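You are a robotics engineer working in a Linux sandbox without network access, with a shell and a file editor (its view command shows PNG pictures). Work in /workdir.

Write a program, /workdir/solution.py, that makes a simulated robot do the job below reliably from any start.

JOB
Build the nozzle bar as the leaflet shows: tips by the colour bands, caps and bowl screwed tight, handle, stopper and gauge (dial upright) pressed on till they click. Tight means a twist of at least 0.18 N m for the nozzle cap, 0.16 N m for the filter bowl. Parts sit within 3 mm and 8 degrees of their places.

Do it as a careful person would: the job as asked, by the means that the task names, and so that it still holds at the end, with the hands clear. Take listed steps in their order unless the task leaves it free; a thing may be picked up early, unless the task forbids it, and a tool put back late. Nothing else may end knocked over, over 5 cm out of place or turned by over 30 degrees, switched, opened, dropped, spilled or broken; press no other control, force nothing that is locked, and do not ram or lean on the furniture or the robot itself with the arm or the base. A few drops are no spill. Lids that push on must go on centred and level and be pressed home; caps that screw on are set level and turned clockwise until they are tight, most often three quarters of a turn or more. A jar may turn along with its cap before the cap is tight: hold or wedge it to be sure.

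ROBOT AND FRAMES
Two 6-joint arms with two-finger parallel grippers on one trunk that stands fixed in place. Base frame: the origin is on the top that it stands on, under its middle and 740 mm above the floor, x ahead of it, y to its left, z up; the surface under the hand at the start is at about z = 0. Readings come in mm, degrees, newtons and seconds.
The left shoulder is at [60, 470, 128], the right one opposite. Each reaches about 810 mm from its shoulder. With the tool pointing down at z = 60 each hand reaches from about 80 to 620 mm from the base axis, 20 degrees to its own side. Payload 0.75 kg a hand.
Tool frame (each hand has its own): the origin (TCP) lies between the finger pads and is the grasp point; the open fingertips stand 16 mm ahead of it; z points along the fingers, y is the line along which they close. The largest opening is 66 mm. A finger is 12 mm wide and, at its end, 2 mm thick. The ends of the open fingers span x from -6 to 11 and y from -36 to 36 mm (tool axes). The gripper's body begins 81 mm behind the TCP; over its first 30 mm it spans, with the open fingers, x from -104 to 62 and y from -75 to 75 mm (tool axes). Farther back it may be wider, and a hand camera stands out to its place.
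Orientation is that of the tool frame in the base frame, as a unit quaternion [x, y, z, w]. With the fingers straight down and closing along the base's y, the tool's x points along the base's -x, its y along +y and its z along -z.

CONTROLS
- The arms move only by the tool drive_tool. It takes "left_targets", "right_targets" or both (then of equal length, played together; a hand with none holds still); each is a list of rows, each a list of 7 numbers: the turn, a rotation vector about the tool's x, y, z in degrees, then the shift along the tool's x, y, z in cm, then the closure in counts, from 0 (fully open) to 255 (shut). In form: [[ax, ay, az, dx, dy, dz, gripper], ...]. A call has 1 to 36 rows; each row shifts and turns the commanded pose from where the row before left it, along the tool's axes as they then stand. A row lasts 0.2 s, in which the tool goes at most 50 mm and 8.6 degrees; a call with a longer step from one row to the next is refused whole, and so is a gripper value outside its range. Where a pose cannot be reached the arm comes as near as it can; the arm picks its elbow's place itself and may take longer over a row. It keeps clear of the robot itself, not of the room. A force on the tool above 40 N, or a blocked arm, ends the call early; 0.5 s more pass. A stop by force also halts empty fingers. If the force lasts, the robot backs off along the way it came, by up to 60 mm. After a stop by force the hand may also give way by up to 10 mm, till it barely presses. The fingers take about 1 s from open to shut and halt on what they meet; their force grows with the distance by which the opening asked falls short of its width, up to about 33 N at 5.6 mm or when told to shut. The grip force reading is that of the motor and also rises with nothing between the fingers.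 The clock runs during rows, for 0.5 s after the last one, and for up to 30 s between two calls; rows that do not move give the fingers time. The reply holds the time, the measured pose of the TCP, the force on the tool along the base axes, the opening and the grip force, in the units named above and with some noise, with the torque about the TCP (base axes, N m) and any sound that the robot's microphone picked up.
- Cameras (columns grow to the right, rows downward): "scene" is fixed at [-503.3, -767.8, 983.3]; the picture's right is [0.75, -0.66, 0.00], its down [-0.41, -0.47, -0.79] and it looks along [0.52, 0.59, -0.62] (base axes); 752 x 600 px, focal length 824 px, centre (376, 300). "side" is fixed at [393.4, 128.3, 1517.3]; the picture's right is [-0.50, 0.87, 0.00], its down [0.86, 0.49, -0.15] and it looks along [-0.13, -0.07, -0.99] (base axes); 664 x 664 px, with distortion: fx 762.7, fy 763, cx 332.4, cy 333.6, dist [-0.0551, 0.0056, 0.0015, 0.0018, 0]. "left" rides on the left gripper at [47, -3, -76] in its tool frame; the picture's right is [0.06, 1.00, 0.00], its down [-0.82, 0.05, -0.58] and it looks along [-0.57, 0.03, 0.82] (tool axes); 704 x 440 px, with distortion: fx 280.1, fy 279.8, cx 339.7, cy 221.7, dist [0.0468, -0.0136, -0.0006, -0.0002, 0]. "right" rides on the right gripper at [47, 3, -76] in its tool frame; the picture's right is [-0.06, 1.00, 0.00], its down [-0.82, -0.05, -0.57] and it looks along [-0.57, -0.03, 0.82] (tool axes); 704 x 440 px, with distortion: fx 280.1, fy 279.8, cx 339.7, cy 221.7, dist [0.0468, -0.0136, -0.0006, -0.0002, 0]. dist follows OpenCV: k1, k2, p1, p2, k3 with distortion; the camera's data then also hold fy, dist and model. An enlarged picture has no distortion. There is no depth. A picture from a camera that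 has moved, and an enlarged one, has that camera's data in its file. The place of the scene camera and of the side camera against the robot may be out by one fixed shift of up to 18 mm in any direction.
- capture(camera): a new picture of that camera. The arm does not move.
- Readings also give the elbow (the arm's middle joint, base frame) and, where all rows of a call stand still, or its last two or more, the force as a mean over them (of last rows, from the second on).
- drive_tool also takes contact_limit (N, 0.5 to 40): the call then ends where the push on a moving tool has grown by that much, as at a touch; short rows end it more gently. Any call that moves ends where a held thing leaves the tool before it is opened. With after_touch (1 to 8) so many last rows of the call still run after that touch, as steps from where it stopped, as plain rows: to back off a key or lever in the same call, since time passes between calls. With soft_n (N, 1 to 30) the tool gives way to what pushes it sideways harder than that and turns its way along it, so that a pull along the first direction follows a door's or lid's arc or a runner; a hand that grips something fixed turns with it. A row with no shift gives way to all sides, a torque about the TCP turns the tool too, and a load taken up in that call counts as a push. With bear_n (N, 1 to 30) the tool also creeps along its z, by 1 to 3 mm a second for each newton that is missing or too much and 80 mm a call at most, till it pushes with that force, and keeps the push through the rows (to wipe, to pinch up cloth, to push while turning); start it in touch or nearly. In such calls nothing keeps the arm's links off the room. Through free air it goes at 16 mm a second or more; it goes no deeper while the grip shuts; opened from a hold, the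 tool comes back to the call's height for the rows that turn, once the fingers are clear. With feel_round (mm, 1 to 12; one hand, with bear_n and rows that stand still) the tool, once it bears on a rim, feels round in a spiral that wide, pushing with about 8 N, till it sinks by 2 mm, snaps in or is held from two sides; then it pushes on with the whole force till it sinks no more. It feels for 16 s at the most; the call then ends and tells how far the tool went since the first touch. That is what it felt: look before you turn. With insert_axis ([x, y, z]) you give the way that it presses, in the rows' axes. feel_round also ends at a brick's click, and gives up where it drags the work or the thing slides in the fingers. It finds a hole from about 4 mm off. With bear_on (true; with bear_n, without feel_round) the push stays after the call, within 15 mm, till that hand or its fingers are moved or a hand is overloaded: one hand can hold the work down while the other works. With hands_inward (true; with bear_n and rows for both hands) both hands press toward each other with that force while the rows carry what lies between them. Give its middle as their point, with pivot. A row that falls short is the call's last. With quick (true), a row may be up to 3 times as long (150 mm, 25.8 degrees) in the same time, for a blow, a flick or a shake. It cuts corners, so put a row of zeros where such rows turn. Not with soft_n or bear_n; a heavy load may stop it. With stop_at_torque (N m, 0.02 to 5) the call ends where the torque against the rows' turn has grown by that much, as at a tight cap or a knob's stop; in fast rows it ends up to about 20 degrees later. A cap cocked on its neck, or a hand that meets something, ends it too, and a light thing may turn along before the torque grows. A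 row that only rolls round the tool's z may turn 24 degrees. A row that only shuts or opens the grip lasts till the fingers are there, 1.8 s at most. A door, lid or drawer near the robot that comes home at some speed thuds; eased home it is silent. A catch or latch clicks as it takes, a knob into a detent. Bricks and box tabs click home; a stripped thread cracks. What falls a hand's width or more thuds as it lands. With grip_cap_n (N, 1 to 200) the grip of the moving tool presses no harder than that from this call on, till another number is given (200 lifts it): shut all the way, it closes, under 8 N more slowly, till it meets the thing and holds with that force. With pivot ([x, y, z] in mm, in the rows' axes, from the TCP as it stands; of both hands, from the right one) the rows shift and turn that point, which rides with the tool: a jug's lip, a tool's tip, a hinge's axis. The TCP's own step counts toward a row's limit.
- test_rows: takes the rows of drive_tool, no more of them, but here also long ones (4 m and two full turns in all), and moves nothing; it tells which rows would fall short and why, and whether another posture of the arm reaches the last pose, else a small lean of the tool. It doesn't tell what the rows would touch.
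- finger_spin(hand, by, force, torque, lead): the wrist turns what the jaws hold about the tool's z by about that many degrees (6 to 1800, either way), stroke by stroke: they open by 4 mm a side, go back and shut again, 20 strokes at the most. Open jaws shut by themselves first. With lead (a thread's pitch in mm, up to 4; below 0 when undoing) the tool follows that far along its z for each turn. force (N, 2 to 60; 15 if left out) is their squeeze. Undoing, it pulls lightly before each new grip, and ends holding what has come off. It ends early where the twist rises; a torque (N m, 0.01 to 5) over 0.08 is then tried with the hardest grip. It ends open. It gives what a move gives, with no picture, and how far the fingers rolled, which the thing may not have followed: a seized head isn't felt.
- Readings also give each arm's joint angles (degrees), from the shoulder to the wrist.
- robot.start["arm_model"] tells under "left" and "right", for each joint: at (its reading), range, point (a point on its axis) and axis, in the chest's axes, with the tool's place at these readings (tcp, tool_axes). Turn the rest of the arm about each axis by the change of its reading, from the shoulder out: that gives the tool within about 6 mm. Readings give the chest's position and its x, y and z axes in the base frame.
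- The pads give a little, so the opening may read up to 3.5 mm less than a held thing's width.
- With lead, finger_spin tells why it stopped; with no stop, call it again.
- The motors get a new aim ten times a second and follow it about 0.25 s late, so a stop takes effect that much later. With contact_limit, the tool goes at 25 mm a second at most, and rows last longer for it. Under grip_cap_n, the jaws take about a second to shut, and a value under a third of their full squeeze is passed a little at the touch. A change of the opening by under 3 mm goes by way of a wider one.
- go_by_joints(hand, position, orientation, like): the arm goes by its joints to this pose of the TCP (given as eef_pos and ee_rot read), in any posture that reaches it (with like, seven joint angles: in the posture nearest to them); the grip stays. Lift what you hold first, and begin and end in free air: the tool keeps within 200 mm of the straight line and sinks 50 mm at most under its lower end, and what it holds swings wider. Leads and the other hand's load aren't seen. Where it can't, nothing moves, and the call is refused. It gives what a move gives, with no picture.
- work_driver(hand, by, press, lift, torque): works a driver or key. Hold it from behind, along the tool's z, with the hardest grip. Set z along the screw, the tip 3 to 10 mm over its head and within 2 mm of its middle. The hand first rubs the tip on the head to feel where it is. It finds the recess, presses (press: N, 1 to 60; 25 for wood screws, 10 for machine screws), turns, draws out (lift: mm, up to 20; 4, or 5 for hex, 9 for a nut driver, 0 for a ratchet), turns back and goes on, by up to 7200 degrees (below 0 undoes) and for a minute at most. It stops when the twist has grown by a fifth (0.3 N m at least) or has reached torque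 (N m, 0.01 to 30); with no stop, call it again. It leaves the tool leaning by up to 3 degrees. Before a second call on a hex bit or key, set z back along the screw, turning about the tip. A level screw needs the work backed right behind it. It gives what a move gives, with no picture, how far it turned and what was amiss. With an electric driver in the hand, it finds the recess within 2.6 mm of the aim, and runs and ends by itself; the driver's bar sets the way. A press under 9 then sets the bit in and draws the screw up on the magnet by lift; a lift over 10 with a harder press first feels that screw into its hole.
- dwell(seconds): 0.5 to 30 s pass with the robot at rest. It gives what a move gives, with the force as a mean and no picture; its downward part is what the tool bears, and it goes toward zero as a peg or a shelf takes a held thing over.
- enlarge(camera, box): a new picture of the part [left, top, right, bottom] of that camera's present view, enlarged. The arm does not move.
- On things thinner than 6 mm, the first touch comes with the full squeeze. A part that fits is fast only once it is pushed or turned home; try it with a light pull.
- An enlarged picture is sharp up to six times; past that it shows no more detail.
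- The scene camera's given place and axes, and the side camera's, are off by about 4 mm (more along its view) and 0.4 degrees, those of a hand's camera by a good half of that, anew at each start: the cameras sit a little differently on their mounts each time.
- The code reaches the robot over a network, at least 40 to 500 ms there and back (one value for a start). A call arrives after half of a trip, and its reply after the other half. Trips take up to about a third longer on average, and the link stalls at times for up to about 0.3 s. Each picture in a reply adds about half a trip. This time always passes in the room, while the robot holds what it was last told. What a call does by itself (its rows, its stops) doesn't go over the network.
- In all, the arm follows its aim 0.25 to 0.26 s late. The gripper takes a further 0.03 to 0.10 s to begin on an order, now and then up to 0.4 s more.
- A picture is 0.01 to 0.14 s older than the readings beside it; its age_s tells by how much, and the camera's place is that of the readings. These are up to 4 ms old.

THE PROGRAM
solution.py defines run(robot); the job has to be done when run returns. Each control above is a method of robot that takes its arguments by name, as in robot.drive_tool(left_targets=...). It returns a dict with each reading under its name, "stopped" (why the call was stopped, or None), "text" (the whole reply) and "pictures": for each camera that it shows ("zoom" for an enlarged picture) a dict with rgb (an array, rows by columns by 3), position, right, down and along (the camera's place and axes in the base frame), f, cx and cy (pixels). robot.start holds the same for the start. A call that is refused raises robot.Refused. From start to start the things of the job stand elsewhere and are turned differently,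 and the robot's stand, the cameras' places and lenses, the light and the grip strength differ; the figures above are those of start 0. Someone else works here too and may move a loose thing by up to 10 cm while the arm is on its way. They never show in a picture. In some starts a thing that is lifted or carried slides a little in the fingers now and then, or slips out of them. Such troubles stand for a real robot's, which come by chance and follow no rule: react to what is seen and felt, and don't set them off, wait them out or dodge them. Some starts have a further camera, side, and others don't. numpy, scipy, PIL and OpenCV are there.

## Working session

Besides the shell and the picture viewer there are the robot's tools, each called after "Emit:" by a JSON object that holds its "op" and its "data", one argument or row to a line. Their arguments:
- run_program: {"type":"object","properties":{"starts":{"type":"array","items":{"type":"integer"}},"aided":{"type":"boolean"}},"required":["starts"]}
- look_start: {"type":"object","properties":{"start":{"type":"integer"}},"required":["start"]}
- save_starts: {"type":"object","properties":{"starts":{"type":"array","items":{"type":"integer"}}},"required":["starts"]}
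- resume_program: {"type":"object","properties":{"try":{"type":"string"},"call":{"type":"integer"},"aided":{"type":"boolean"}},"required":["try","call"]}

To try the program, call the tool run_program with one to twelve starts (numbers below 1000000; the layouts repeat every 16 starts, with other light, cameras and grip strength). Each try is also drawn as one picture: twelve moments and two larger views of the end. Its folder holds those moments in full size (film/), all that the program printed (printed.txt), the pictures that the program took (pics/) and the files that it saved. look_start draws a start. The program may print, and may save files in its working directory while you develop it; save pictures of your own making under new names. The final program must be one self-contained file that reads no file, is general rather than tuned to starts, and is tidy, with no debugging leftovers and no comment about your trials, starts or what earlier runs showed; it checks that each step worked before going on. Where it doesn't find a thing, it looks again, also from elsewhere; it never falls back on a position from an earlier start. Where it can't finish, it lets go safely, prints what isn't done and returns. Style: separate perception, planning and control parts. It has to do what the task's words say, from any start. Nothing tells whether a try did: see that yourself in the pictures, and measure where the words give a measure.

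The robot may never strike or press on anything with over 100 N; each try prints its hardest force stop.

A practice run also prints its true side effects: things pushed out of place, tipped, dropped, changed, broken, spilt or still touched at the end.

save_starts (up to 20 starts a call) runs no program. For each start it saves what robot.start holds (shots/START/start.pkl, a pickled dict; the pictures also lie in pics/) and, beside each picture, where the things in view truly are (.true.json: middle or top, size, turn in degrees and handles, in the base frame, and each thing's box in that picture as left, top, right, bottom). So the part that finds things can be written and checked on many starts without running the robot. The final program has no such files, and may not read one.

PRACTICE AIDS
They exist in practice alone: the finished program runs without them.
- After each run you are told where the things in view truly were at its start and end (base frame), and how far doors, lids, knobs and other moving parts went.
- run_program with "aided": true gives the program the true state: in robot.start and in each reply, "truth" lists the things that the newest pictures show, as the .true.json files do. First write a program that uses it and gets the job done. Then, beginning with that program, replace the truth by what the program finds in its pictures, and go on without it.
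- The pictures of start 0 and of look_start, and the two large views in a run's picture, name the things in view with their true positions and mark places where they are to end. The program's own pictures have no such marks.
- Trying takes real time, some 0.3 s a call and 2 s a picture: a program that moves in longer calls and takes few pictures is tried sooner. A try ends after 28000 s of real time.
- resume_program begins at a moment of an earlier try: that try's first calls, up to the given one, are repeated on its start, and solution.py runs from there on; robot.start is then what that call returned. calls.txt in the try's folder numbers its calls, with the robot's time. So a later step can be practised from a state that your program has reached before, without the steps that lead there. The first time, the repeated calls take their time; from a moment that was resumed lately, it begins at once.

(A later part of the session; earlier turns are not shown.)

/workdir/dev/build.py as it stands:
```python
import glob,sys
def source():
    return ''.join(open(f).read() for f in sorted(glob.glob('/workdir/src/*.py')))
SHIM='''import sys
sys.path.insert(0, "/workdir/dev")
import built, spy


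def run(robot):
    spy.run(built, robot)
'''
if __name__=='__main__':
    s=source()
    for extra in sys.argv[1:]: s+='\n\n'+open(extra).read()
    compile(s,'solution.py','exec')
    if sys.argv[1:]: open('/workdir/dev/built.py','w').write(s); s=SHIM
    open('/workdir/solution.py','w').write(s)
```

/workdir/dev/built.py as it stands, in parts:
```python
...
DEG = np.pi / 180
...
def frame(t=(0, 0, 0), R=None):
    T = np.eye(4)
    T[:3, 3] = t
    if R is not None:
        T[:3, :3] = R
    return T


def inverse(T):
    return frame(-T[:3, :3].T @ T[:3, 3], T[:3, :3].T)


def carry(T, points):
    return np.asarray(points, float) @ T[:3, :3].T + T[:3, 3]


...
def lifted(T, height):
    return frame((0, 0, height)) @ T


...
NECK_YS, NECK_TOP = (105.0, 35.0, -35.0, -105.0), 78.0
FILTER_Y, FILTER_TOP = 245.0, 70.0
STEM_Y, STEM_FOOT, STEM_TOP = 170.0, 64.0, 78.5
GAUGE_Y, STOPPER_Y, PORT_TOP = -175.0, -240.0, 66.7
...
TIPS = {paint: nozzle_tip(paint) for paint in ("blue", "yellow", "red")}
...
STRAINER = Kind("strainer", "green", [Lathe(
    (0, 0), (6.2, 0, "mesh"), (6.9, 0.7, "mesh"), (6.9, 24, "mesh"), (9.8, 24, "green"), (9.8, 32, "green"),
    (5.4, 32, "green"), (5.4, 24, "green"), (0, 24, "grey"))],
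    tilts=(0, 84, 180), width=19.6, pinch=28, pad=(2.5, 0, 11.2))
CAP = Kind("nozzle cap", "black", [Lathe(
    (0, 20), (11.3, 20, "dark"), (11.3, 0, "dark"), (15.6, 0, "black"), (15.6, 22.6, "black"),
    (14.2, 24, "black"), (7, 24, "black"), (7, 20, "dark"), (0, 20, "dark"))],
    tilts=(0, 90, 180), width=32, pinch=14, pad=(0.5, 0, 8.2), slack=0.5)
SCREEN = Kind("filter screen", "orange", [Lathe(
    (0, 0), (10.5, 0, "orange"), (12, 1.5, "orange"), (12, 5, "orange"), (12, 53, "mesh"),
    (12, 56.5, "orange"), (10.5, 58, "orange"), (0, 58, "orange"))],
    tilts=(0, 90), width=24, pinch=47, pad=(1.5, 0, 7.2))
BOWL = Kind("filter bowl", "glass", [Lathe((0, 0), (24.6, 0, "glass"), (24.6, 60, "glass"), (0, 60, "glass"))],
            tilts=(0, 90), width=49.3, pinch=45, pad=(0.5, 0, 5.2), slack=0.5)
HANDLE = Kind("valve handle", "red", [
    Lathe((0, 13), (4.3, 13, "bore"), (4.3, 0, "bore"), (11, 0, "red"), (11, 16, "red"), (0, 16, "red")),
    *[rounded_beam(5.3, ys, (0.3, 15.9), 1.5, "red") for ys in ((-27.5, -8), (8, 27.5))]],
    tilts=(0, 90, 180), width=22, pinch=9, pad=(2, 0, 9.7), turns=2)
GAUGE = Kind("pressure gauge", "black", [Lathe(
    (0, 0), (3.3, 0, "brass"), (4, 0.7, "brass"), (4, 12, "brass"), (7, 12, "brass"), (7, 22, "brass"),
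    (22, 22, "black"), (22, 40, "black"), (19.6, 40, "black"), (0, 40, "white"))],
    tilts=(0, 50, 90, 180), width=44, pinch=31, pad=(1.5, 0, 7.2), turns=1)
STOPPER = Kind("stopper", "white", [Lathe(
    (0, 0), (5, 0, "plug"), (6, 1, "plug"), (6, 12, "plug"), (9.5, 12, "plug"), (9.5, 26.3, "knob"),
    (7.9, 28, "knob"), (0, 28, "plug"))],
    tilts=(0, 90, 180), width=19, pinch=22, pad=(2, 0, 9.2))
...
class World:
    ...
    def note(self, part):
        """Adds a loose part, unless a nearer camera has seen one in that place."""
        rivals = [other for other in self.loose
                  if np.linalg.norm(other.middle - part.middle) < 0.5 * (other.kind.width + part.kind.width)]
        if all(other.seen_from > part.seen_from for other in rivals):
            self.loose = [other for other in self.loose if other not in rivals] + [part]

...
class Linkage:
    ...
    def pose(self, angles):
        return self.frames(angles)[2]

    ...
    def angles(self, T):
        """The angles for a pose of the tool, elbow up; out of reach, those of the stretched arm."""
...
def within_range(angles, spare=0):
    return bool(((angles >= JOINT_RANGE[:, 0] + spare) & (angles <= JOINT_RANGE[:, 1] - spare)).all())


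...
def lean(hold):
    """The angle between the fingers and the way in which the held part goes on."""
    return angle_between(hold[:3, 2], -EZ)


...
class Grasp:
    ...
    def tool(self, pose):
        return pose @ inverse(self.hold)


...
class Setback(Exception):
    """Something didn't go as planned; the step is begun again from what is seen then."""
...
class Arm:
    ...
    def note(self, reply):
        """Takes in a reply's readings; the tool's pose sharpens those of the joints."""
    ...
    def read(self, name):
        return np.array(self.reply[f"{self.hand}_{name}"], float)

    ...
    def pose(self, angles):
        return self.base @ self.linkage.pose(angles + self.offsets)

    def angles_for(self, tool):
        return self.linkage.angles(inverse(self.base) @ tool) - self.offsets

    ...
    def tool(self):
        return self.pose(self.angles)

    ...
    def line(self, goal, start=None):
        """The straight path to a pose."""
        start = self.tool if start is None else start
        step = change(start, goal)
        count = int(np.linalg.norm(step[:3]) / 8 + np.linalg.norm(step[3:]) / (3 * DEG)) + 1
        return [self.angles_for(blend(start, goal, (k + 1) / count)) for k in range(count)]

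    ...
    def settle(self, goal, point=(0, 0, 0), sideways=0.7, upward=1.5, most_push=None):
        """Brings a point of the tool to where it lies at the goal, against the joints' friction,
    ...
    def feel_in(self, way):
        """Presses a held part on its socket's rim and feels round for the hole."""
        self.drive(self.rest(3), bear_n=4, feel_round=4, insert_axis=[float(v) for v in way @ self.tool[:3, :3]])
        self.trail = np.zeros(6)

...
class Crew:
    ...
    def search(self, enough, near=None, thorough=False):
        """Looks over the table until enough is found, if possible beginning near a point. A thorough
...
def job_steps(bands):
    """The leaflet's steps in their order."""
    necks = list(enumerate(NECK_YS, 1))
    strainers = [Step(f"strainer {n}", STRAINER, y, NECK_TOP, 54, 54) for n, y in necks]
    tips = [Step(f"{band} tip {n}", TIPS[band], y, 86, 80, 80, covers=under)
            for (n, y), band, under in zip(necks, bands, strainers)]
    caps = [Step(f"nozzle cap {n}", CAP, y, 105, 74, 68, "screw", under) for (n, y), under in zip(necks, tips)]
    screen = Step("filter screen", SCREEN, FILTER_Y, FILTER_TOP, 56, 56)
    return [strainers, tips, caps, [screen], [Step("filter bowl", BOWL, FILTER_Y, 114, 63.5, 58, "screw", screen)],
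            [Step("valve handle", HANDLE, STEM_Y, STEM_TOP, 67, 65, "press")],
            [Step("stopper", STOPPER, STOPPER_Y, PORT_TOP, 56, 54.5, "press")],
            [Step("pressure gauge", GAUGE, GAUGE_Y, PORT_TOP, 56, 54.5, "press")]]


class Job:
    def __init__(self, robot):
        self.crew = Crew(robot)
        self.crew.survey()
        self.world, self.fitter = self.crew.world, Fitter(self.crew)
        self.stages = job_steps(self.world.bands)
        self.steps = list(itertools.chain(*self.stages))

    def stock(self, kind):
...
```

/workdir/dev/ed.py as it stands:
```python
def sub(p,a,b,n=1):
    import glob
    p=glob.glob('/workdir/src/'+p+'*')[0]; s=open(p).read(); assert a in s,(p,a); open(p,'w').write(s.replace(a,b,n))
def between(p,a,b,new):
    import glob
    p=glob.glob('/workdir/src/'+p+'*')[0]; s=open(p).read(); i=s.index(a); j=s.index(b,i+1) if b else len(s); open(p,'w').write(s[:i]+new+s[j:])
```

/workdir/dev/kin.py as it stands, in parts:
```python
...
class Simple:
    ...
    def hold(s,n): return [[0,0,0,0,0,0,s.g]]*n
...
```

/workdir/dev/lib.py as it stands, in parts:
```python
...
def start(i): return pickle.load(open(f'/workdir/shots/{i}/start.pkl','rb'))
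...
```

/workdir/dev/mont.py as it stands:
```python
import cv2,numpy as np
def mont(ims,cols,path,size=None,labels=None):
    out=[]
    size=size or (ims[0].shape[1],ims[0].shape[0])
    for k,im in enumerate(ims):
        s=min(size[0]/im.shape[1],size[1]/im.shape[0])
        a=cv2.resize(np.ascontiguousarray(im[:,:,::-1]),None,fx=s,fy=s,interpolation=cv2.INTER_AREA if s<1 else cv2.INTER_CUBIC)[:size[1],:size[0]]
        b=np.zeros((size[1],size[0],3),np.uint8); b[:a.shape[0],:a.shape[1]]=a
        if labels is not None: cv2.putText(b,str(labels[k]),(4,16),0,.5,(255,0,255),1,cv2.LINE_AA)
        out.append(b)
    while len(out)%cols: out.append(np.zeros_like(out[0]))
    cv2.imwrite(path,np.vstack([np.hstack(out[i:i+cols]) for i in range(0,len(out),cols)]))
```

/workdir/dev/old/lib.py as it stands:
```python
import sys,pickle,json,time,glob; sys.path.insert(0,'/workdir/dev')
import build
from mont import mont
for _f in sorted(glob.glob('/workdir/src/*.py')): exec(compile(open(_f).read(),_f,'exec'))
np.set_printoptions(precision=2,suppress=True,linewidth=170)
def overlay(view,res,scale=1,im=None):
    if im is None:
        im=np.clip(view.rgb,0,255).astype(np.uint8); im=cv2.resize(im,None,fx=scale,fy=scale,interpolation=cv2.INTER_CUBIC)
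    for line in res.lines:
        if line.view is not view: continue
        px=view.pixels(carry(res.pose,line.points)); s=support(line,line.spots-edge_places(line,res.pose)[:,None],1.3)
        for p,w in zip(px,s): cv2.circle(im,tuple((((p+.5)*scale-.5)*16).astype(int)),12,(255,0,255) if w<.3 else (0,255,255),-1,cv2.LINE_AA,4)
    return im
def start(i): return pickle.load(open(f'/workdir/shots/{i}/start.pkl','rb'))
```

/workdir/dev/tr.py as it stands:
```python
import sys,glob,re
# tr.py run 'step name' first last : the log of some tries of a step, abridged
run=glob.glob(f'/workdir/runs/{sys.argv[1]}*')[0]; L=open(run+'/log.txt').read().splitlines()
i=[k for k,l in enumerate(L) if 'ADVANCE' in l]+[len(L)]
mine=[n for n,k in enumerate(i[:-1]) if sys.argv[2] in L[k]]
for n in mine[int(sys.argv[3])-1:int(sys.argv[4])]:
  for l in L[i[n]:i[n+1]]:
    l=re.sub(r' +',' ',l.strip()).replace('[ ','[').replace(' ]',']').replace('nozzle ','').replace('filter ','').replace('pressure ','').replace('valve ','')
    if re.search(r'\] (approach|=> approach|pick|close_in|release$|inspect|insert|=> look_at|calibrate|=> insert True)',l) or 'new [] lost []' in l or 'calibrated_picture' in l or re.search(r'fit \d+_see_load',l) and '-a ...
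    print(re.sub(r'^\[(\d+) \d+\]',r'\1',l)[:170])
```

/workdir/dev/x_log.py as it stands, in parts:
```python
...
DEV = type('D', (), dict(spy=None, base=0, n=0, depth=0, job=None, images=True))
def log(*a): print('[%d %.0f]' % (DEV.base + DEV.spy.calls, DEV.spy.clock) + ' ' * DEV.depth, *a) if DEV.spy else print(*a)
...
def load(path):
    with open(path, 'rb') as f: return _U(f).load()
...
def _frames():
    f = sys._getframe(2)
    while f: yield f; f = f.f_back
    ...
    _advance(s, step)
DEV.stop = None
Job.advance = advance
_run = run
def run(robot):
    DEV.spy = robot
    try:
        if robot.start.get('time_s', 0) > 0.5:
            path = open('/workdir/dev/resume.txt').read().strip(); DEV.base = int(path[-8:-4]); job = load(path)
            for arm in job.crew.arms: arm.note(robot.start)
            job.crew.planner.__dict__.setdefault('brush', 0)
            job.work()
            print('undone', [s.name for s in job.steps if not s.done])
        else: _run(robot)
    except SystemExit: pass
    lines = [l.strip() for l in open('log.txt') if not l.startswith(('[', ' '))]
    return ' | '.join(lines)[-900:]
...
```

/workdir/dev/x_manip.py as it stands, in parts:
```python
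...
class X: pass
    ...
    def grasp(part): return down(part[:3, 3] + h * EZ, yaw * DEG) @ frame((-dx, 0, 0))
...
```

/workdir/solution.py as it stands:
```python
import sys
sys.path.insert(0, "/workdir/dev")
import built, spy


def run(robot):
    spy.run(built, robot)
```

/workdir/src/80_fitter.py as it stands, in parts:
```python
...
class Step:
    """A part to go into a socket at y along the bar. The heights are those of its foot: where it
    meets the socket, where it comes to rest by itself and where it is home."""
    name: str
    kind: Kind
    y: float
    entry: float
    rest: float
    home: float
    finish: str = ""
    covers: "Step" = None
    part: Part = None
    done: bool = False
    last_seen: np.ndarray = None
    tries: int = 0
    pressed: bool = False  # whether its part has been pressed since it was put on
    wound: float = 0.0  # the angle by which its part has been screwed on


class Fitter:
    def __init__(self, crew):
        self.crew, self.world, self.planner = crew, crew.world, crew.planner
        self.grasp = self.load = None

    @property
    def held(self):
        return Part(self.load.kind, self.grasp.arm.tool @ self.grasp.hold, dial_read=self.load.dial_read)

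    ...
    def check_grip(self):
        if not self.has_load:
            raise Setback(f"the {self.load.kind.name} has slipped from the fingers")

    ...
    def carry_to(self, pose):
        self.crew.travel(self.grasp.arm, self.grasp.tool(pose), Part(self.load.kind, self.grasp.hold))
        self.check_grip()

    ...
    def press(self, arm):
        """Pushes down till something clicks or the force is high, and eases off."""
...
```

View /workdir/pics/s1.png

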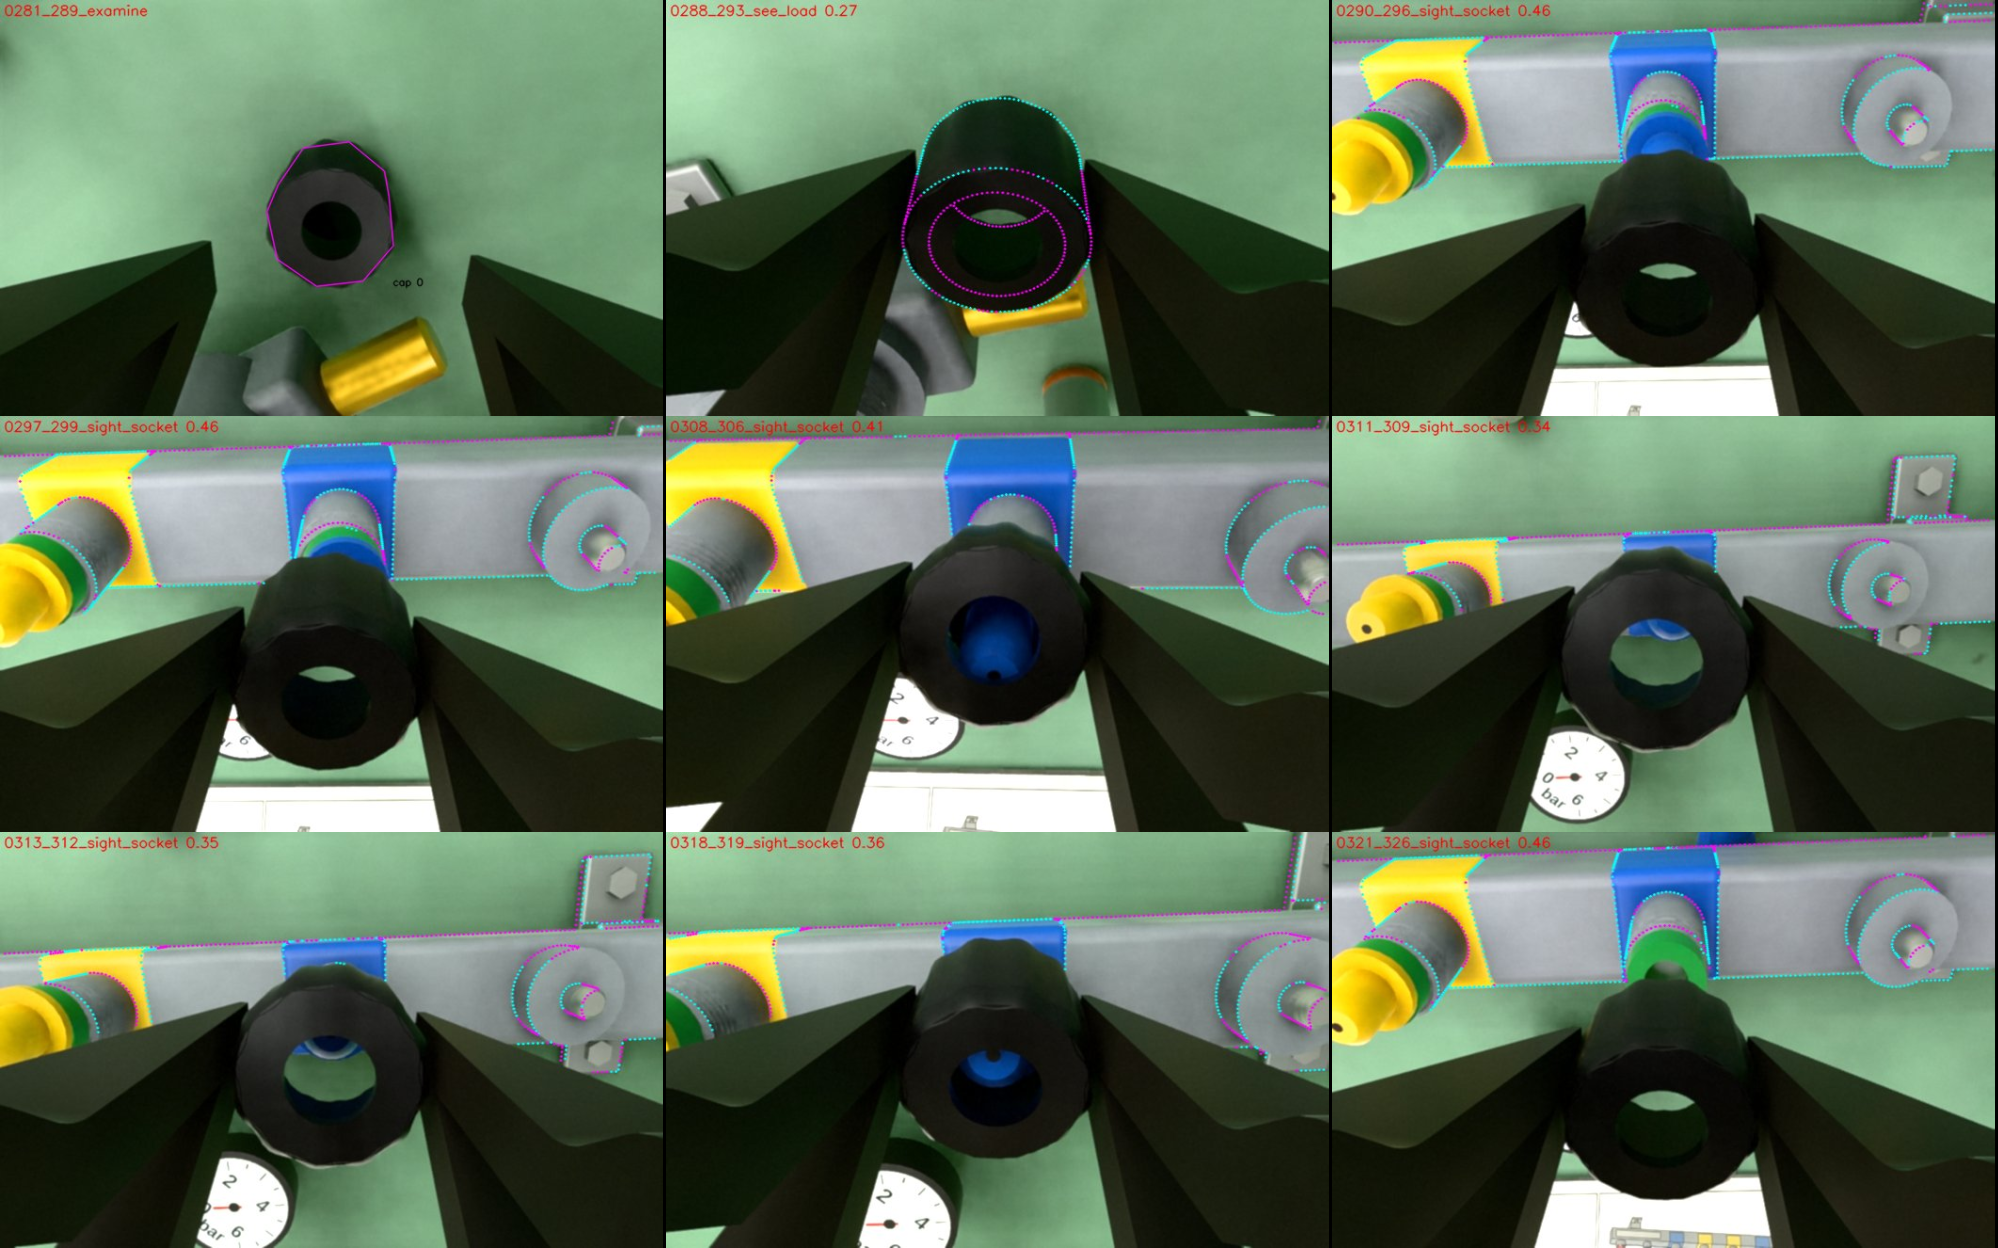

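```bash
cd /workdir/dev; cat > t_ins.py <<'EOF'
import glob,re,collections,sys
stat=collections.defaultdict(lambda:[0,0,0,0]); 
for run in sorted(glob.glob('/workdir/runs/0*')):
    n=int(run.split('/')[-1][:3])
    if n<int(sys.argv[1]): continue
    try: L=open(run+'/log.txt').read().splitlines()
    except: continue
    cur=None
    for l in L:
        m=re.search(r'\] +insert ([a-z ]+?)( \d)? \[',l)
        if m: cur=dict(kind=m.group(1).split()[-1],feels=[],settle=[],call=l.split()[0],hold=None)
        if cur:
            if 'feel_in' in l: cur['feels'].append(re.search(r'z ([\d.]+)',l).group(1))
            if 'since the first' in l: cur['feels'].append(l.split('touch:')[1].strip())
            if 'settle miss' in l: cur['settle'].append(re.sub(' +',' ',re.search(r'miss (\[.*?\])',l).group(1)))
            if 'see_load hold' in l and not cur['feels']: cur['hold']=re.sub(' +',' ',l.split('hold')[1])
            m=re.search(r'=> insert (\w+)',l)
            if m:
                s=stat[cur['kind']]; s[0]+=1; s[1]+=bool(cur['feels']); s[2]+=m.group(1)=='False'
                if cur['feels'] or m.group(1)=='False': print(run[-11:],cur['call'],cur['kind'],m.group(1),cur['hold'],cur['settle'][-1:],cur['feels'])
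                cur=None
print(dict(stat))
EOF
python3 t_ins.py 20
```

```text
/022_start1 [485 bowl True None ['[ 0. -0.2 1. ]'] ['113.0']
022_start20 [98 strainer True None ['[-1.3 1.8 -0. ]'] ['99.1']
022_start20 [164 cap True None ['[ 0.4 -0.2 -0.3]'] ['97.3']
023_start32 [287 cap True None ['[-0.2 -0.2 1.4]'] ['96.6']
023_start32 [362 cap False None ['[ 0.1 -0.1 0.8]'] ['101.3']
023_start32 [375 cap True None ['[-0.2 -0.4 1.1]'] ['101.4']
023_start32 [506 cap True None ['[ 0.3 -0.4 0.4]'] ['98.5']
023_start37 [236 tip True None ['[-0. 0. 0.6]'] ['110.5']
023_start37 [311 cap True None ['[-0.7 -0.5 -1.3]'] ['95.5']
023_start37 [453 cap False None ['[ 0.7 0.8 -0.2]'] ['109.0']
023_start37 [533 cap True None ['[0.3 0.2 0.4]'] ['101.5']
023_start37 [635 bowl True None ['[0.3 0.1 1.7]'] ['114.6']
023_start37 [738 handle False None ['[-0.5 0.3 1.4]'] []
023_start37 [1492 gauge True None ['[-0.1 -0. -0.3]'] ['91.8']
023_start38 [321 tip True None ['[-0.2 0. 1.8]'] ['108.9']
023_start38 [349 cap False None ['[-0. 0.3 -0.4]'] ['102.0']
023_start38 [431 cap True None ['[0.3 0.4 0.3]'] ['101.4']
023_start38 [513 cap True None ['[-0.4 -0.2 -0.3]'] ['102.4', '102.3']
023_start38 [755 bowl True None ['[-0.2 -0.1 0.4]'] ['111.0']
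023_start38 [994 handle False None ['[-1. 0.4 0.1]'] []
023_start38 [1469 gauge True None ['[-0.4 -0.4 -0.9]'] ['94.4']
023_start41 [275 tip True None ['[-0.1 0. -0.6]'] ['108.6']
023_start41 [427 cap True None ['[-0.1 -0.1 -2.1]'] ['103.3']
023_start41 [497 cap True None ['[-0.1 -0.4 -0.4]'] ['98.6']
023_start41 [599 bowl True None ['[0. 0.3 0. ]'] ['114.9']
023_start41 [697 handle False None ['[ 0.3 -0.5 1.4]'] []
023_start41 [811 handle False None ['[ 0.4 -0.3 -0.3]'] []
023_start41 [820 handle False None ['[ 0. 0.8 -0.2]'] []
023_start41 [839 handle False None ['[ 0.4 -0.4 0.6]'] []
023_start41 [848 handle False None ['[ 0.4 0.5 -1.7]'] []
023_start41 [935 handle False None ['[ 0.1 0.3 -1.2]'] []
023_start41 [947 handle False None ['[-0.1 0.3 0.7]'] []
023_start41 [957 handle False None ['[ 0.6 -0.1 -0.1]'] []
023_start41 [968 handle False None ['[ 0.2 -0.5 -1.9]'] []
023_start43 [205 tip False None ['[-1.4 -1. -4. ]'] []
023_start43 [313 cap True None ['[ 0.1 0.2 -1.4]'] ['95.6']
023_start43 [524 cap True None ['[ 0.5 -0.1 1.9]'] ['96.4']
023_start43 [631 bowl True None ['[ 0.2 -0.1 0.4]'] ['119.3']
023_start43 [724 handle False None ['[ 0.4 -0.4 -0.6]'] ['95.6']
023_start45 [750 cap False None ['[-0.6 -1.7 -4.8]'] []
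023_start45 [833 cap True None ['[-0.3 0.1 -1.1]'] ['97.2']
023_start45 [915 cap False None ['[0.3 0. 0.8]'] ['99.9']
023_start45 [926 cap False None ['[-0.2 -0.4 1.3]'] ['99.9']
023_start46 [89 strainer True None ['[-0.2 -0.4 0.5]'] ['97.2']
023_start46 [570 tip False None ['[0.4 0.4 0.4]'] ['114.1']
023_start46 [618 tip True None ['[ 0.2 -0.1 2.4]'] ['108.8']
023_start46 [647 cap False None ['[0.2 0. 0.1]'] ['104.1']
023_start46 [819 cap False None ['[-0.3 -0.1 0.4]'] ['109.1']
023_start46 [932 bowl True None ['[ 0.3 -0.1 -0.6]'] ['114.9']
023_start46 [1099 handle False None ['[ 0.2 0.3 -1.7]'] []
026_start54 [109 tip True  [ 4. -0. 29.6] t174.8 y122.3  ['[ 0.2 -0.1 1.7]'] ['[2.8, -2.8, -6.1]', '109.0']
026_start54 [497 gauge True  [ 0.1 -0.2 36.8] t179.2 y-47.6  ['[-0.3 0.2 0.7]'] ['[-0.7, -1.3, -11.8]', '91.4']
026_start61 [897 gauge True  [ 2.1 -0. 38.3] t179.7 y-44.5  ['[-0.3 0.1 -0.1]'] ['[-1.3, -1.0, -11.8]', '92.9']
030_start66 [261 tip True  [ 2.9 -0.5 29.7] t178.8 y-165.4  ['[-0.4 0.4 2.3]'] ['[-1.2, 0.5, -5.8]', '108.3']
030_start66 [448 cap True  [-0.1 -0.3 21.1] t179.7 y-83.8  ['[0.3 0. 0.2]'] ['[-0.2, 1.2, -4.4]', '94.4']
030_start66 [514 cap False  [ 0.5 -0.2 22.3] t179.8 y-122.1  ['[0.7 0.9 0.1]'] ['[3.3, 3.8, -10.6]', '99.9']
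030_start66 [626 bowl True  [-1. 0.1 50.5] t178.9 y-179.2  ['[ 0.3 -0. 2. ]'] ['[-1.6, 2.4, -6.2]', '113.0']
030_start66 [763 handle False  [ 1.5 0. 16.2] t177.6 y83.1  ['[-1.4 -0.8 -1.8]'] []
030_start67 [113 strainer False  [27.7 0.3 24.8] t114.5 y-157.9  ['[0.3 0.5 0.5]'] []
030_start67 [206 strainer False  [-12.8 -0.1 35.4] t147.9 y0.6  ['[-0.3 0.6 -0.3]'] []
030_start67 [351 tip True  [ 4.8 -0. 31.1] t170.3 y168.2  ['[0.5 0.2 0.8]'] ['[-0.4, 0.6, -5.4]', '111.0']
030_start67 [408 cap True  [ 0.4 0.1 20.8] t179.8 y-173.7  ['[-0.3 0.4 0.1]'] ['[1.5, -1.4, -4.4]', '94.0']
030_start67 [471 cap False  [-2.4 0.1 22.2] t170.6 y115.2  ['[-0.1 0.5 -0.3]'] ['[0.6, 2.3, -4.4]', '105.1']
030_start67 [482 cap False  [-1.2 0. 20.5] t164.4 y115.8  ['[ 0.5 0. -2.1]'] ['[0.9, 6.4, -3.0]', '107.7']
030_start67 [501 cap False  [-2.3 -0.1 20.5] t161.4 y115.7  ['[-0.3 0.4 -1.8]'] ['[-1.8, 0.7, -2.5]', '107.3']
030_start67 [521 cap False  [-2.9 -0.1 20.4] t160.0 y115.6  ['[-0.4 0. -2. ]'] ['[-2.9, -1.5, -15.1]', '109.7', '[-2.1, 1.4, -3.6]', '105.7']
030_start67 [623 cap True  [ 4.7 0. 22.2] t161.7 y-138.8  ['[ 0.3 -0.4 0. ]'] ['[1.5, -0.7, -4.5]', '96.2']
030_start67 [713 cap True  [-1.1 -0.2 20.4] t179.6 y-151.0  ['[ 0.2 0.3 -1.6]'] ['[-2.2, -3.6, -11.2]', '97.8']
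030_start67 [973 gauge True  [ 5.6 0.5 39.1] t171.0 y98.5  ['[-0.5 0.3 1.2]'] ['[-0.7, -2.2, -12.0]', '93.8']
030_start68 [259 tip True  [ 3.3 -0.4 29.5] t178.8 y179.3  ['[0.4 0.1 0.5]'] ['[0.7, 1.2, -5.8]', '109.0']
030_start68 [285 cap False  [ 1. 0.3 22.2] t179.8 y178.5  ['[ 0. -0.1 1.6]'] ['[4.7, -3.3, -10.8]', '99.7']
030_start68 [298 cap False  [ 1.2 0.3 21.6] t179.3 y178.5  ['[ 0.5 -0.3 0.3]'] ['[2.5, -2.1, -10.5]', '99.4']
030_start68 [440 cap True  [ 3.9 -0.1 21.1] t166.8 y-132.9  ['[0.8 0.5 0.9]'] ['[1.1, 1.9, -7.2]', '100.1']
030_start68 [537 cap True  [ 0.2 -0.2 22.9] t179.1 y-157.6  ['[ 0.9 -0.4 -1.5]'] ['[-0.7, -2.2, -5.0]', '96.4']
030_start68 [636 bowl True  [ 0.6 0.9 50.2] t179.4 y-174.7  ['[-0.4 -0.8 2.4]'] ['[-4.0, 1.1, -4.6]', '112.3']
030_start71 [111 strainer True  [ 1.5 -0.4 38.7] t178.1 y171.7  ['[ 0.4 -0.4 -2.1]'] ['[0.2, 0.0, -19.8]', '95.0']
030_start71 [142 strainer True  [ 4.3 0.7 39.4] t175.6 y170.5  ['[0.1 0.4 1.9]'] ['[-0.2, 0.5, -20.4]', '95.6']
030_start71 [416 cap True  [ 4.8 -0.2 21. ] t162.0 y-113.6  ['[0.1 0.1 1.8]'] ['[0.0, 0.1, -0.2]', '95.5', '[-4.1, -3.0, -5.9]', '100.7']
030_start71 [486 cap True  [ 1.1 -0.1 21.4] t177.9 y-155.2  ['[0.2 1.3 0.9]'] ['[-0.3, 0.1, -0.8]', '94.8']
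030_start71 [601 bowl False  [-1.5 -0.2 51. ] t179.7 y173.0  ['[-0.3 -0.3 -0.3]'] []
030_start71 [771 stopper True  [ 1.5 -0.2 30.3] t179.0 y-166.3  ['[-0.2 0.3 1. ]'] ['[-0.7, -0.5, -9.8]', '82.8']
030_start71 [800 gauge True  [ 6.8 0.2 36.6] t170.7 y75.5  ['[ 0.1 0.5 -1.5]'] ['[2.1, 2.5, -11.9]', '91.9']
030_start72 [288 cap False  [ 1.6 -0.1 22. ] t175.8 y162.2  ['[0. 0.8 1.3]'] ['[-6.8, 2.7, -3.1]', '107.2']
030_start72 [309 cap False  [-1.2 -0.1 19.9] t166.6 y160.6  ['[-0.4 0.3 1.9]'] ['[-3.5, -0.7, -3.6]', '100.8']
030_start72 [382 cap True  [-0.2 -0.3 21.5] t179.8 y-98.7  ['[ 2.1 -0.4 0.7]'] ['[1.3, 0.8, -4.7]', '94.6']
030_start72 [462 cap True  [ 0.4 -0. 21. ] t179.6 y-162.1  ['[-0.5 -0.2 0.8]'] ['[0.9, -1.0, -4.7]', '94.3']
030_start72 [822 gauge True  [ 1.5 -0.1 36.6] t179.9 y88.8  ['[ 0.1 -1.1 -1.9]'] ['[-1.0, -1.8, -6.9]', '96.6']
030_start74 [113 strainer True  [ 2.5 -0.6 38.6] t178.4 y156.4  ['[-0. 0.2 -2. ]'] ['[0.1, 2.3, -20.0]', '96.4']
030_start74 [148 strainer True  [ 7. -0.1 40. ] t171.7 y-117.6  ['[-0.5 -0. -0.1]'] ['[0.0, 0.9, 0.2]', '96.6']
030_start74 [175 tip False  [ 2.4 -0. 29.5] t179.3 y142.6  ['[ 0. -0.3 0.2]'] ['[3.0, -0.7, -5.7]', '107.9']
030_start74 [188 tip True  [ 2.8 -0.1 29.3] t178.2 y143.0  ['[ 0.2 -0.1 0.2]'] ['[2.5, -1.6, -6.1]', '107.9']
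030_start74 [298 cap True  [-0.5 0. 20.8] t179.2 y-166.6  ['[-0. -0.1 1.9]'] ['[-4.7, 1.2, -9.6]', '98.2']
030_start74 [430 cap True  [ 5.6 -0.1 20.7] t155.7 y-119.8  ['[0.3 0.3 0.5]'] ['[-0.1, -0.1, -0.5]', '94.2']
030_start74 [518 cap True  [ 4.4 -0.1 21.1] t166.9 y-151.9  ['[-0.3 0.3 -0.1]'] ['[-1.1, -0.6, -4.2]', '95.1']
030_start74 [723 handle False  [ 4.2 0. 17.5] t175.4 y89.4  ['[-0.5 0.3 1.4]'] []
030_start76 [264 tip True  [ 2. -0.3 29.7] t179.2 y-128.6  ['[ 0. 0.3 -1.4]'] ['[-0.5, -1.3, 0.0]', '109.1']
030_start76 [297 cap True  [-0.8 0.2 22.2] t179.5 y151.9  ['[ 0.2 -0.2 0.4]'] ['[1.1, 1.2, -4.9]', '95.1']
030_start76 [353 cap True  [ 0.6 0.1 21.3] t179.9 y-123.9  ['[-0.4 -0.2 -0.1]'] ['[-4.2, 2.8, -10.6]', '99.0']
030_start79 [292 cap True  [-0.6 0.1 25. ] t178.3 y111.1  ['[-0.3 0.4 0.5]'] ['[-4.0, 2.2, -10.2]', '102.8']
030_start79 [354 cap True  [ 0.6 0.2 21.9] t179.9 y-161.8  ['[ 0.3 0.3 -0.8]'] ['[1.0, 0.7, -4.5]', '95.1']
{'strainer': [69, 6, 2, 0], 'tip': [68, 12, 3, 0], 'cap': [77, 46, 17, 0], 'screen': [17, 0, 0, 0], 'bowl': [18, 8, 1, 0], 'handle': [40, 1, 15, 0], 'stopper': [16, 1, 0, 0], 'gauge': [23, 7, 0, 0]}
```

```bash
cd /workdir/runs/030_start72; ls | grep -v '^[of][0-9]\|^ck'; sed -n 290,310p calls.txt | cut -c1-260; cat ../../dev/lib.py; cat ../../dev/x_only.py
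```

```text
calls.txt
film
film.png
log.txt
pics
printed.txt
solution.py
290 534.6 s enlarge
291 536.5 s drive_tool
292 537.8 s drive_tool
293 539.0 s drive_tool
294 540.4 s drive_tool
295 541.7 s drive_tool
296 543.0 s drive_tool
297 543.4 s enlarge
298 545.3 s drive_tool
299 546.6 s drive_tool
300 547.8 s drive_tool
301 549.1 s drive_tool
302 550.5 s drive_tool
303 551.8 s drive_tool
304 553.9 s drive_tool
305 556.9 s drive_tool
306 574.1 s drive_tool
307 576.4 s drive_tool
308 576.7 s enlarge
309 580.1 s drive_tool
310 582.4 s drive_tool
import sys,pickle,json,time,glob,os; sys.path.insert(0,'/workdir/dev')
import build
from mont import mont
for _f in sorted(glob.glob('/workdir/src/*.py')): exec(compile(open(_f).read(),_f,'exec'))
_log=open('/workdir/dev/x_log.py').read()
exec(compile(_log[:_log.index('def _tag')],'/workdir/dev/x_log.py','exec'))
exec(_log[_log.index('def _brief'):_log.index('def traced')]); exec(_log[_log.index('def draw_parts'):_log.index('_take =')])
np.set_printoptions(precision=2,suppress=True,linewidth=170)
def start(i): return pickle.load(open(f'/workdir/shots/{i}/start.pkl','rb'))
class FakeRobot:
    def __init__(s,i): s.start=start(i)
NAMES={'strainer':STRAINER,'blue nozzle tip':TIPS['blue'],'yellow nozzle tip':TIPS['yellow'],'filter screen':SCREEN,'nozzle cap':CAP,'filter bowl':BOWL,'valve handle':HANDLE,'pressure gauge':GAUGE,'drain stopper':STOPPER}
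def true_things(i): return json.load(open(f'/workdir/shots/{i%16}/pics/000_scene.true.json'))['things']
BARS=[(370,95),(420,45),(420,-55),(420,45),(420,45),(370,-5),(420,-5),(370,95),(370,-5),(370,95),(420,95),(420,-55),(420,45),(320,45),(270,-5),(370,-5)]
def true_bar(i): return frame((*BARS[i%16],0))
brief=_brief

_steps = job_steps
def job_steps(bands):
    s = _steps(bands); return [s[0][1:3], s[1][1:3], s[5], s[6], s[7]]
```

```bash
cd /workdir/dev; cp -r ../src ../src_bak_030; cat > x_fine.py <<'EOF'
_follow = Arm.follow
def follow(s, path, stride=35.0, **k):
    names = [f.f_code.co_name for f in _frames()]
    if 'insert' not in names or 'carry_to' in names: return _follow(s, path, stride, **k)
    a0, t0, g = s.angles.copy(), s.trail.copy(), DEV.fitter.grasp
    p = lambda a: carry(s.pose(a), g.hold[:3, 3])
    r = _follow(s, path, stride, **k)
    with np.printoptions(precision=2):
        log('FOLLOW', sys._getframe(1).f_code.co_name, 'want', (path[-1] - a0) / DEG, 'got', (s.angles - a0) / DEG, 'trail', t0 / DEG, 'asked', np.round(p(path[-1]) - p(a0), 1), 'err', np.round(p(s.angles) - p(path[-1]), 1), 'foot', np.round(carry(inverse(DEV.bar), p(s.angles)) - (0, DEV.y, 0), 1), 'F', s.read('contact_force'))
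    return r
Arm.follow = follow
_sight = Fitter.sight_socket
def sight_socket(s, step):
    DEV.fitter, DEV.y = s, step.y
    DEV.bar = _sight(s, step); T = inverse(DEV.bar) @ s.held.pose
    log('SIGHT foot', T[:3, 3] - (0, step.y, 0), 'axis', T[:2, 2] / DEG)
    return DEV.bar
Fitter.sight_socket = sight_socket
EOF
python3 - <<'EOF'
s=open('x_log.py').read()
a=s.index("            path = open('/workdir/dev/resume.txt')"); b=s.index("            for arm in job.crew.arms: arm.note(robot.start)")
s=s[:a]+'''            jobs = [(p, load(p)) for p in open('/workdir/dev/resume.txt').read().split()]
            path, job = min(jobs, key=lambda e: sum(np.abs(np.subtract(a.reply[a.hand + '_eef_pos'], robot.start[a.hand + '_eef_pos'])).sum() for a in e[1].crew.arms)); DEV.base = int(path[-8:-4]); del jobs
            if DEV.patch: DEV.patch(job)
'''+s[b:]
s=s.replace("DEV.stop = None\n","DEV.stop = DEV.patch = None\n")
open('x_log.py','w').write(s)
EOF
cat x_stop.py; for r in 72 68 67; do grep -n "ADVANCE nozzle cap . try 1" ../runs/030_start$r/log.txt | head -2; done; sed -n 272,277p ../runs/030_start72/calls.txt
```

```text
DEV.stop = lambda job, step: step.kind is HANDLE or step.tries > 14
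569:[276 506] ==== ADVANCE nozzle cap 1 try 1
710:[372 722] ==== ADVANCE nozzle cap 2 try 1
507:[274 410] ==== ADVANCE nozzle cap 1 try 1
632:[362 560] ==== ADVANCE nozzle cap 2 try 1
658:[396 861] ==== ADVANCE nozzle cap 1 try 1
744:[460 1008] ==== ADVANCE nozzle cap 2 try 1
272 500.2 s drive_tool
273 500.6 s enlarge
274 503.6 s drive_tool
275 505.9 s drive_tool
276 506.3 s enlarge
277 511.1 s drive_tool
```

```bash
cd /workdir/dev; grep -n "entry" ../src/*.py | grep -v "for entry\|entry\[" | cut -c1-170; python3 - <<'EOF'
from ed import *
between('80', '    def insert(self, step, pose):', '    def press(self, arm):', '''    def aim(self, step, turn, height):
        """Brings the held part over its socket, with its foot at this height, until a picture shows it there;
        tells the bar's pose."""
        arm = self.grasp.arm
        for _ in range(4):
            bar = self.sight_socket(step)
            goal, foot = self.grasp.tool(bar @ frame((0, step.y, height), turn)), self.grasp.hold[:3, 3]
            if not within_range(arm.angles_for(goal), -4 * DEG):
                raise Setback("the socket is out of reach")
            miss = np.linalg.norm(arm.miss(goal, foot) * (1, 1, 0.2))
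            arm.settle(goal, foot, sideways=0.5, upward=2.5)
            if miss < 1.2:
                break
        self.check_grip()
        return bar

    def insert(self, step, pose):
        """Takes the held part past each rim of its socket in turn; tells whether it went in."""
        arm = self.grasp.arm
        turn = (inverse(self.world.bar) @ pose)[:3, :3]

        def foot():
            return (inverse(bar) @ self.held.pose)[2, 3]

        def lower(height):
            arm.follow(arm.line(frame(bar[:3, 2] * (height - foot())) @ arm.tool), 4.0)
            self.check_grip()

        def lower_past(rim):
            lower(max(rim - 8, step.rest - 2))
            return foot() < max(rim - 3.2, step.rest + 3)

        self.carry_to(lifted(pose, step.entry + 18 - step.rest))
        for rim in step.rims:
            bar = self.aim(step, turn, rim + 4)
            if not lower_past(rim) and rim == step.rims[-1] and lean(self.grasp.hold) < 26 * DEG:
                arm.feel_in(-bar[:3, 2])
            if foot() > rim - 3.2 and not lower_past(rim):
                break
        else:
            lower(step.rest - 2)
            bar = self.sight_socket(step)
            offset = carry(inverse(bar) @ self.held.pose, (0, 0, rim - foot()))[:2] - (0, step.y)
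            if foot() < max((rim + step.rest) / 2, step.rest + 4) and np.linalg.norm(offset) < 3.5:
                return True
        arm.follow(arm.line(lifted(arm.tool, step.entry + 14 - foot())), 8.0)
        return False

''')
EOF
```

```text
../src/20_solids.py:107:        entry = np.where(speed < 0, t, -np.inf)
../src/20_solids.py:108:        first, last = entry.max(1), np.where(speed > 0, t, np.inf).min(1)
../src/20_solids.py:110:                self.planes[entry.argmax(1), :3], np.full(len(rays), self.paint))
../src/57_world.py:46:        return [entry for solids, pose in ((ROBOT, self.base), (RACK, self.rack), (LEAFLET, self.leaflet))
../src/65_planner.py:317:        cost, pose = self.best_turn(grasp, kind, pose, turns, step.entry + 4 - step.rest, obstacles)
../src/80_fitter.py:14:    entry: float
../src/80_fitter.py:233:        view = arm.close_up([self.held.middle, carry(world.bar, (0, step.y, step.entry - 15))])
../src/80_fitter.py:268:        self.carry_to(lifted(pose, step.entry + 18 - step.rest))
../src/80_fitter.py:271:            if not within_range(arm.angles_for(goal(step.entry + 4)), -4 * DEG):
../src/80_fitter.py:273:            arm.settle(goal(step.entry + 4), self.grasp.hold[:3, 3], sideways=0.6, upward=2.5)
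../src/80_fitter.py:275:        if lower_past(step.entry - 8, step.entry - 3.2):
../src/80_fitter.py:279:            offset = carry(axis, (0, 0, step.entry - foot()))[:2] - (0, step.y)
../src/80_fitter.py:280:            if foot() < 0.45 * step.entry + 0.55 * step.rest and np.linalg.norm(offset) < 3.5:
../src/80_fitter.py:282:        arm.follow(arm.line(lifted(arm.tool, step.entry + 14 - foot())), 8.0)
../src/80_fitter.py:329:        found = max((fit(view, kind.solids, guess, spread_at(guess, guess @ frame((0, 0, step.entry - step.rest)),
```

```bash
cd /workdir/dev; python3 - <<'EOF'
from ed import *
between('80', '    def insert(self, step, pose):', '    def press(self, arm):', '''    def insert(self, step, pose):
        """Takes the held part past each rim of its socket in turn; tells whether it went in."""
        arm, last = self.grasp.arm, step.rims[-1]
        turn = (inverse(self.world.bar) @ pose)[:3, :3]

        def foot():
            return (inverse(bar) @ self.held.pose)[2, 3]

        def lower(distance):
            arm.follow(arm.line(frame(-distance * bar[:3, 2]) @ arm.tool), 4.0)
            self.check_grip()

        self.carry_to(lifted(pose, step.entry + 18 - step.rest))
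        for rim in step.rims:
            below, past = max(rim - 8, step.rest - 2), max(rim - 3.2, (rim + step.rest) / 2)
            for attempt in range(3):
                bar = self.aim(step, turn, rim + 4)
                lower(foot() - below)
                if foot() > past and attempt and rim == last and lean(self.grasp.hold) < 26 * DEG:
                    arm.feel_in(-bar[:3, 2])
                    lower(foot() - below)
                if foot() < past:
                    break
                lower(below - rim - 6)
            else:
                break
        else:
            if below > step.rest:
                lower(foot() - step.rest + 2)
            bar = self.sight_socket(step)
            offset = carry(inverse(bar) @ self.held.pose, (0, 0, last - foot()))[:2] - (0, step.y)
            if foot() < (last + step.rest) / 2 + 1 and np.linalg.norm(offset) < 3.5:
                return True
        lower(foot() - step.entry - 14)
        return False

''')
between('80', '''    """A part to go into a socket''', '    y: float', '''    """A part to go into a socket at y along the bar. The heights are those of its foot: where it
    has to pass a rim, where it comes to rest by itself and where it is home."""
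    name: str
    kind: Kind
''')
sub('80','    entry: float\n','    rims: tuple\n')
sub('80','''screwed on


class Fitter''','''screwed on

    @property
    def entry(self):
        return self.rims[0]


class Fitter''')
between('90','    strainers = [','class Job','''    strainers = [Step(f"strainer {n}", STRAINER, y, (NECK_TOP,), 54, 54) for n, y in necks]
    tips = [Step(f"{band} tip {n}", TIPS[band], y, (86,), 80, 80, covers=under)
            for (n, y), band, under in zip(necks, bands, strainers)]
    caps = [Step(f"nozzle cap {n}", CAP, y, (105, 88.8, NECK_TOP), 74, 68, "screw", under)
            for (n, y), under in zip(necks, tips)]
    screen = Step("filter screen", SCREEN, FILTER_Y, (FILTER_TOP,), 56, 56)
    return [strainers, tips, caps, [screen],
            [Step("filter bowl", BOWL, FILTER_Y, (114, FILTER_TOP), 63.5, 58, "screw", screen)],
            [Step("valve handle", HANDLE, STEM_Y, (STEM_TOP,), 67, 65, "press")],
            [Step("stopper", STOPPER, STOPPER_Y, (PORT_TOP,), 56, 54.5, "press")],
            [Step("pressure gauge", GAUGE, GAUGE_Y, (PORT_TOP,), 56, 54.5, "press")]]


''')
EOF
cat > x_only2.py <<'EOF'
_steps = job_steps
def job_steps(bands):
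    s = _steps(bands); return [s[0][0:4:3], s[1][0:4:3], s[2][0:4:3], s[3], s[4], s[5]]
def screw(s, step): step.done = True
Fitter.screw = screw
EOF
python3 build.py x_log.py x_fine.py x_only2.py; python3 tr.py 030_start76 stopper 1 3
```

```text
771 ==== ADVANCE stopper try 1
771 choose_grasp None
771 move left [446.5 9.6 131.4] t165.0 y1.0 None
775 examine 433 stopper@[456.1 -13.8 -0.7] t0.6 y0.0 moved [-0.3 -0. -0.3]
775 choose_grasp None
775 shove stopper@[456.1 -13.8 -0.7] t0.6 y0.0
775 shove S(right o0 [474.3 -31. 17.] t143.8 y-135.0 [-11.3 11.3 0.] c5.2) (1.6s)
776 move right [486.5 -51.2 49.3] t143.8 y-135.0 None
781 settle miss [0.7 -0.6 -1.] F [1.1 0. 0.8]
stopper: the stopper can't be gripped where it lay
783 recover stopper
785 look_at (456.42, -14.45, 19.50) 150
785 move right [422.9 -58.7 159.9] t165.0 y-119.6 None
788 ==== ADVANCE stopper try 2
788 choose_grasp None
789 move left [440.7 15.2 131.3] t165.0 y1.0 None
792 examine 439 stopper@[449.6 -8.4 -0.2] t0.9 y0.0 moved [-0.9 0.7 -0.]
792 choose_grasp None
792 shove stopper@[449.6 -8.4 -0.2] t0.9 y0.0
792 shove None (1.6s)
stopper: the stopper can't be gripped where it lay
792 recover stopper
793 look_at (450.61, -8.94, 19.50) 150
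794 move right [417.4 -53.5 159.9] t165.0 y-119.7 None
796 ==== ADVANCE stopper try 3
796 choose_grasp None
797 move left [421.3 10.7 129.2] t165.0 y-149.7 None
800 examine 444 None moved None
stopper: the stopper isn't where it was
800 recover stopper
801 look_at (449.71, -8.22, 19.50) 150
802 move right [425.3 -55.3 160.9] t165.0 y-89.0 None
804 stock 446 0.4s 3 new ['stopper@[450.5 -8.6 -0.2] t0.1 y-0.0'] lost []
```

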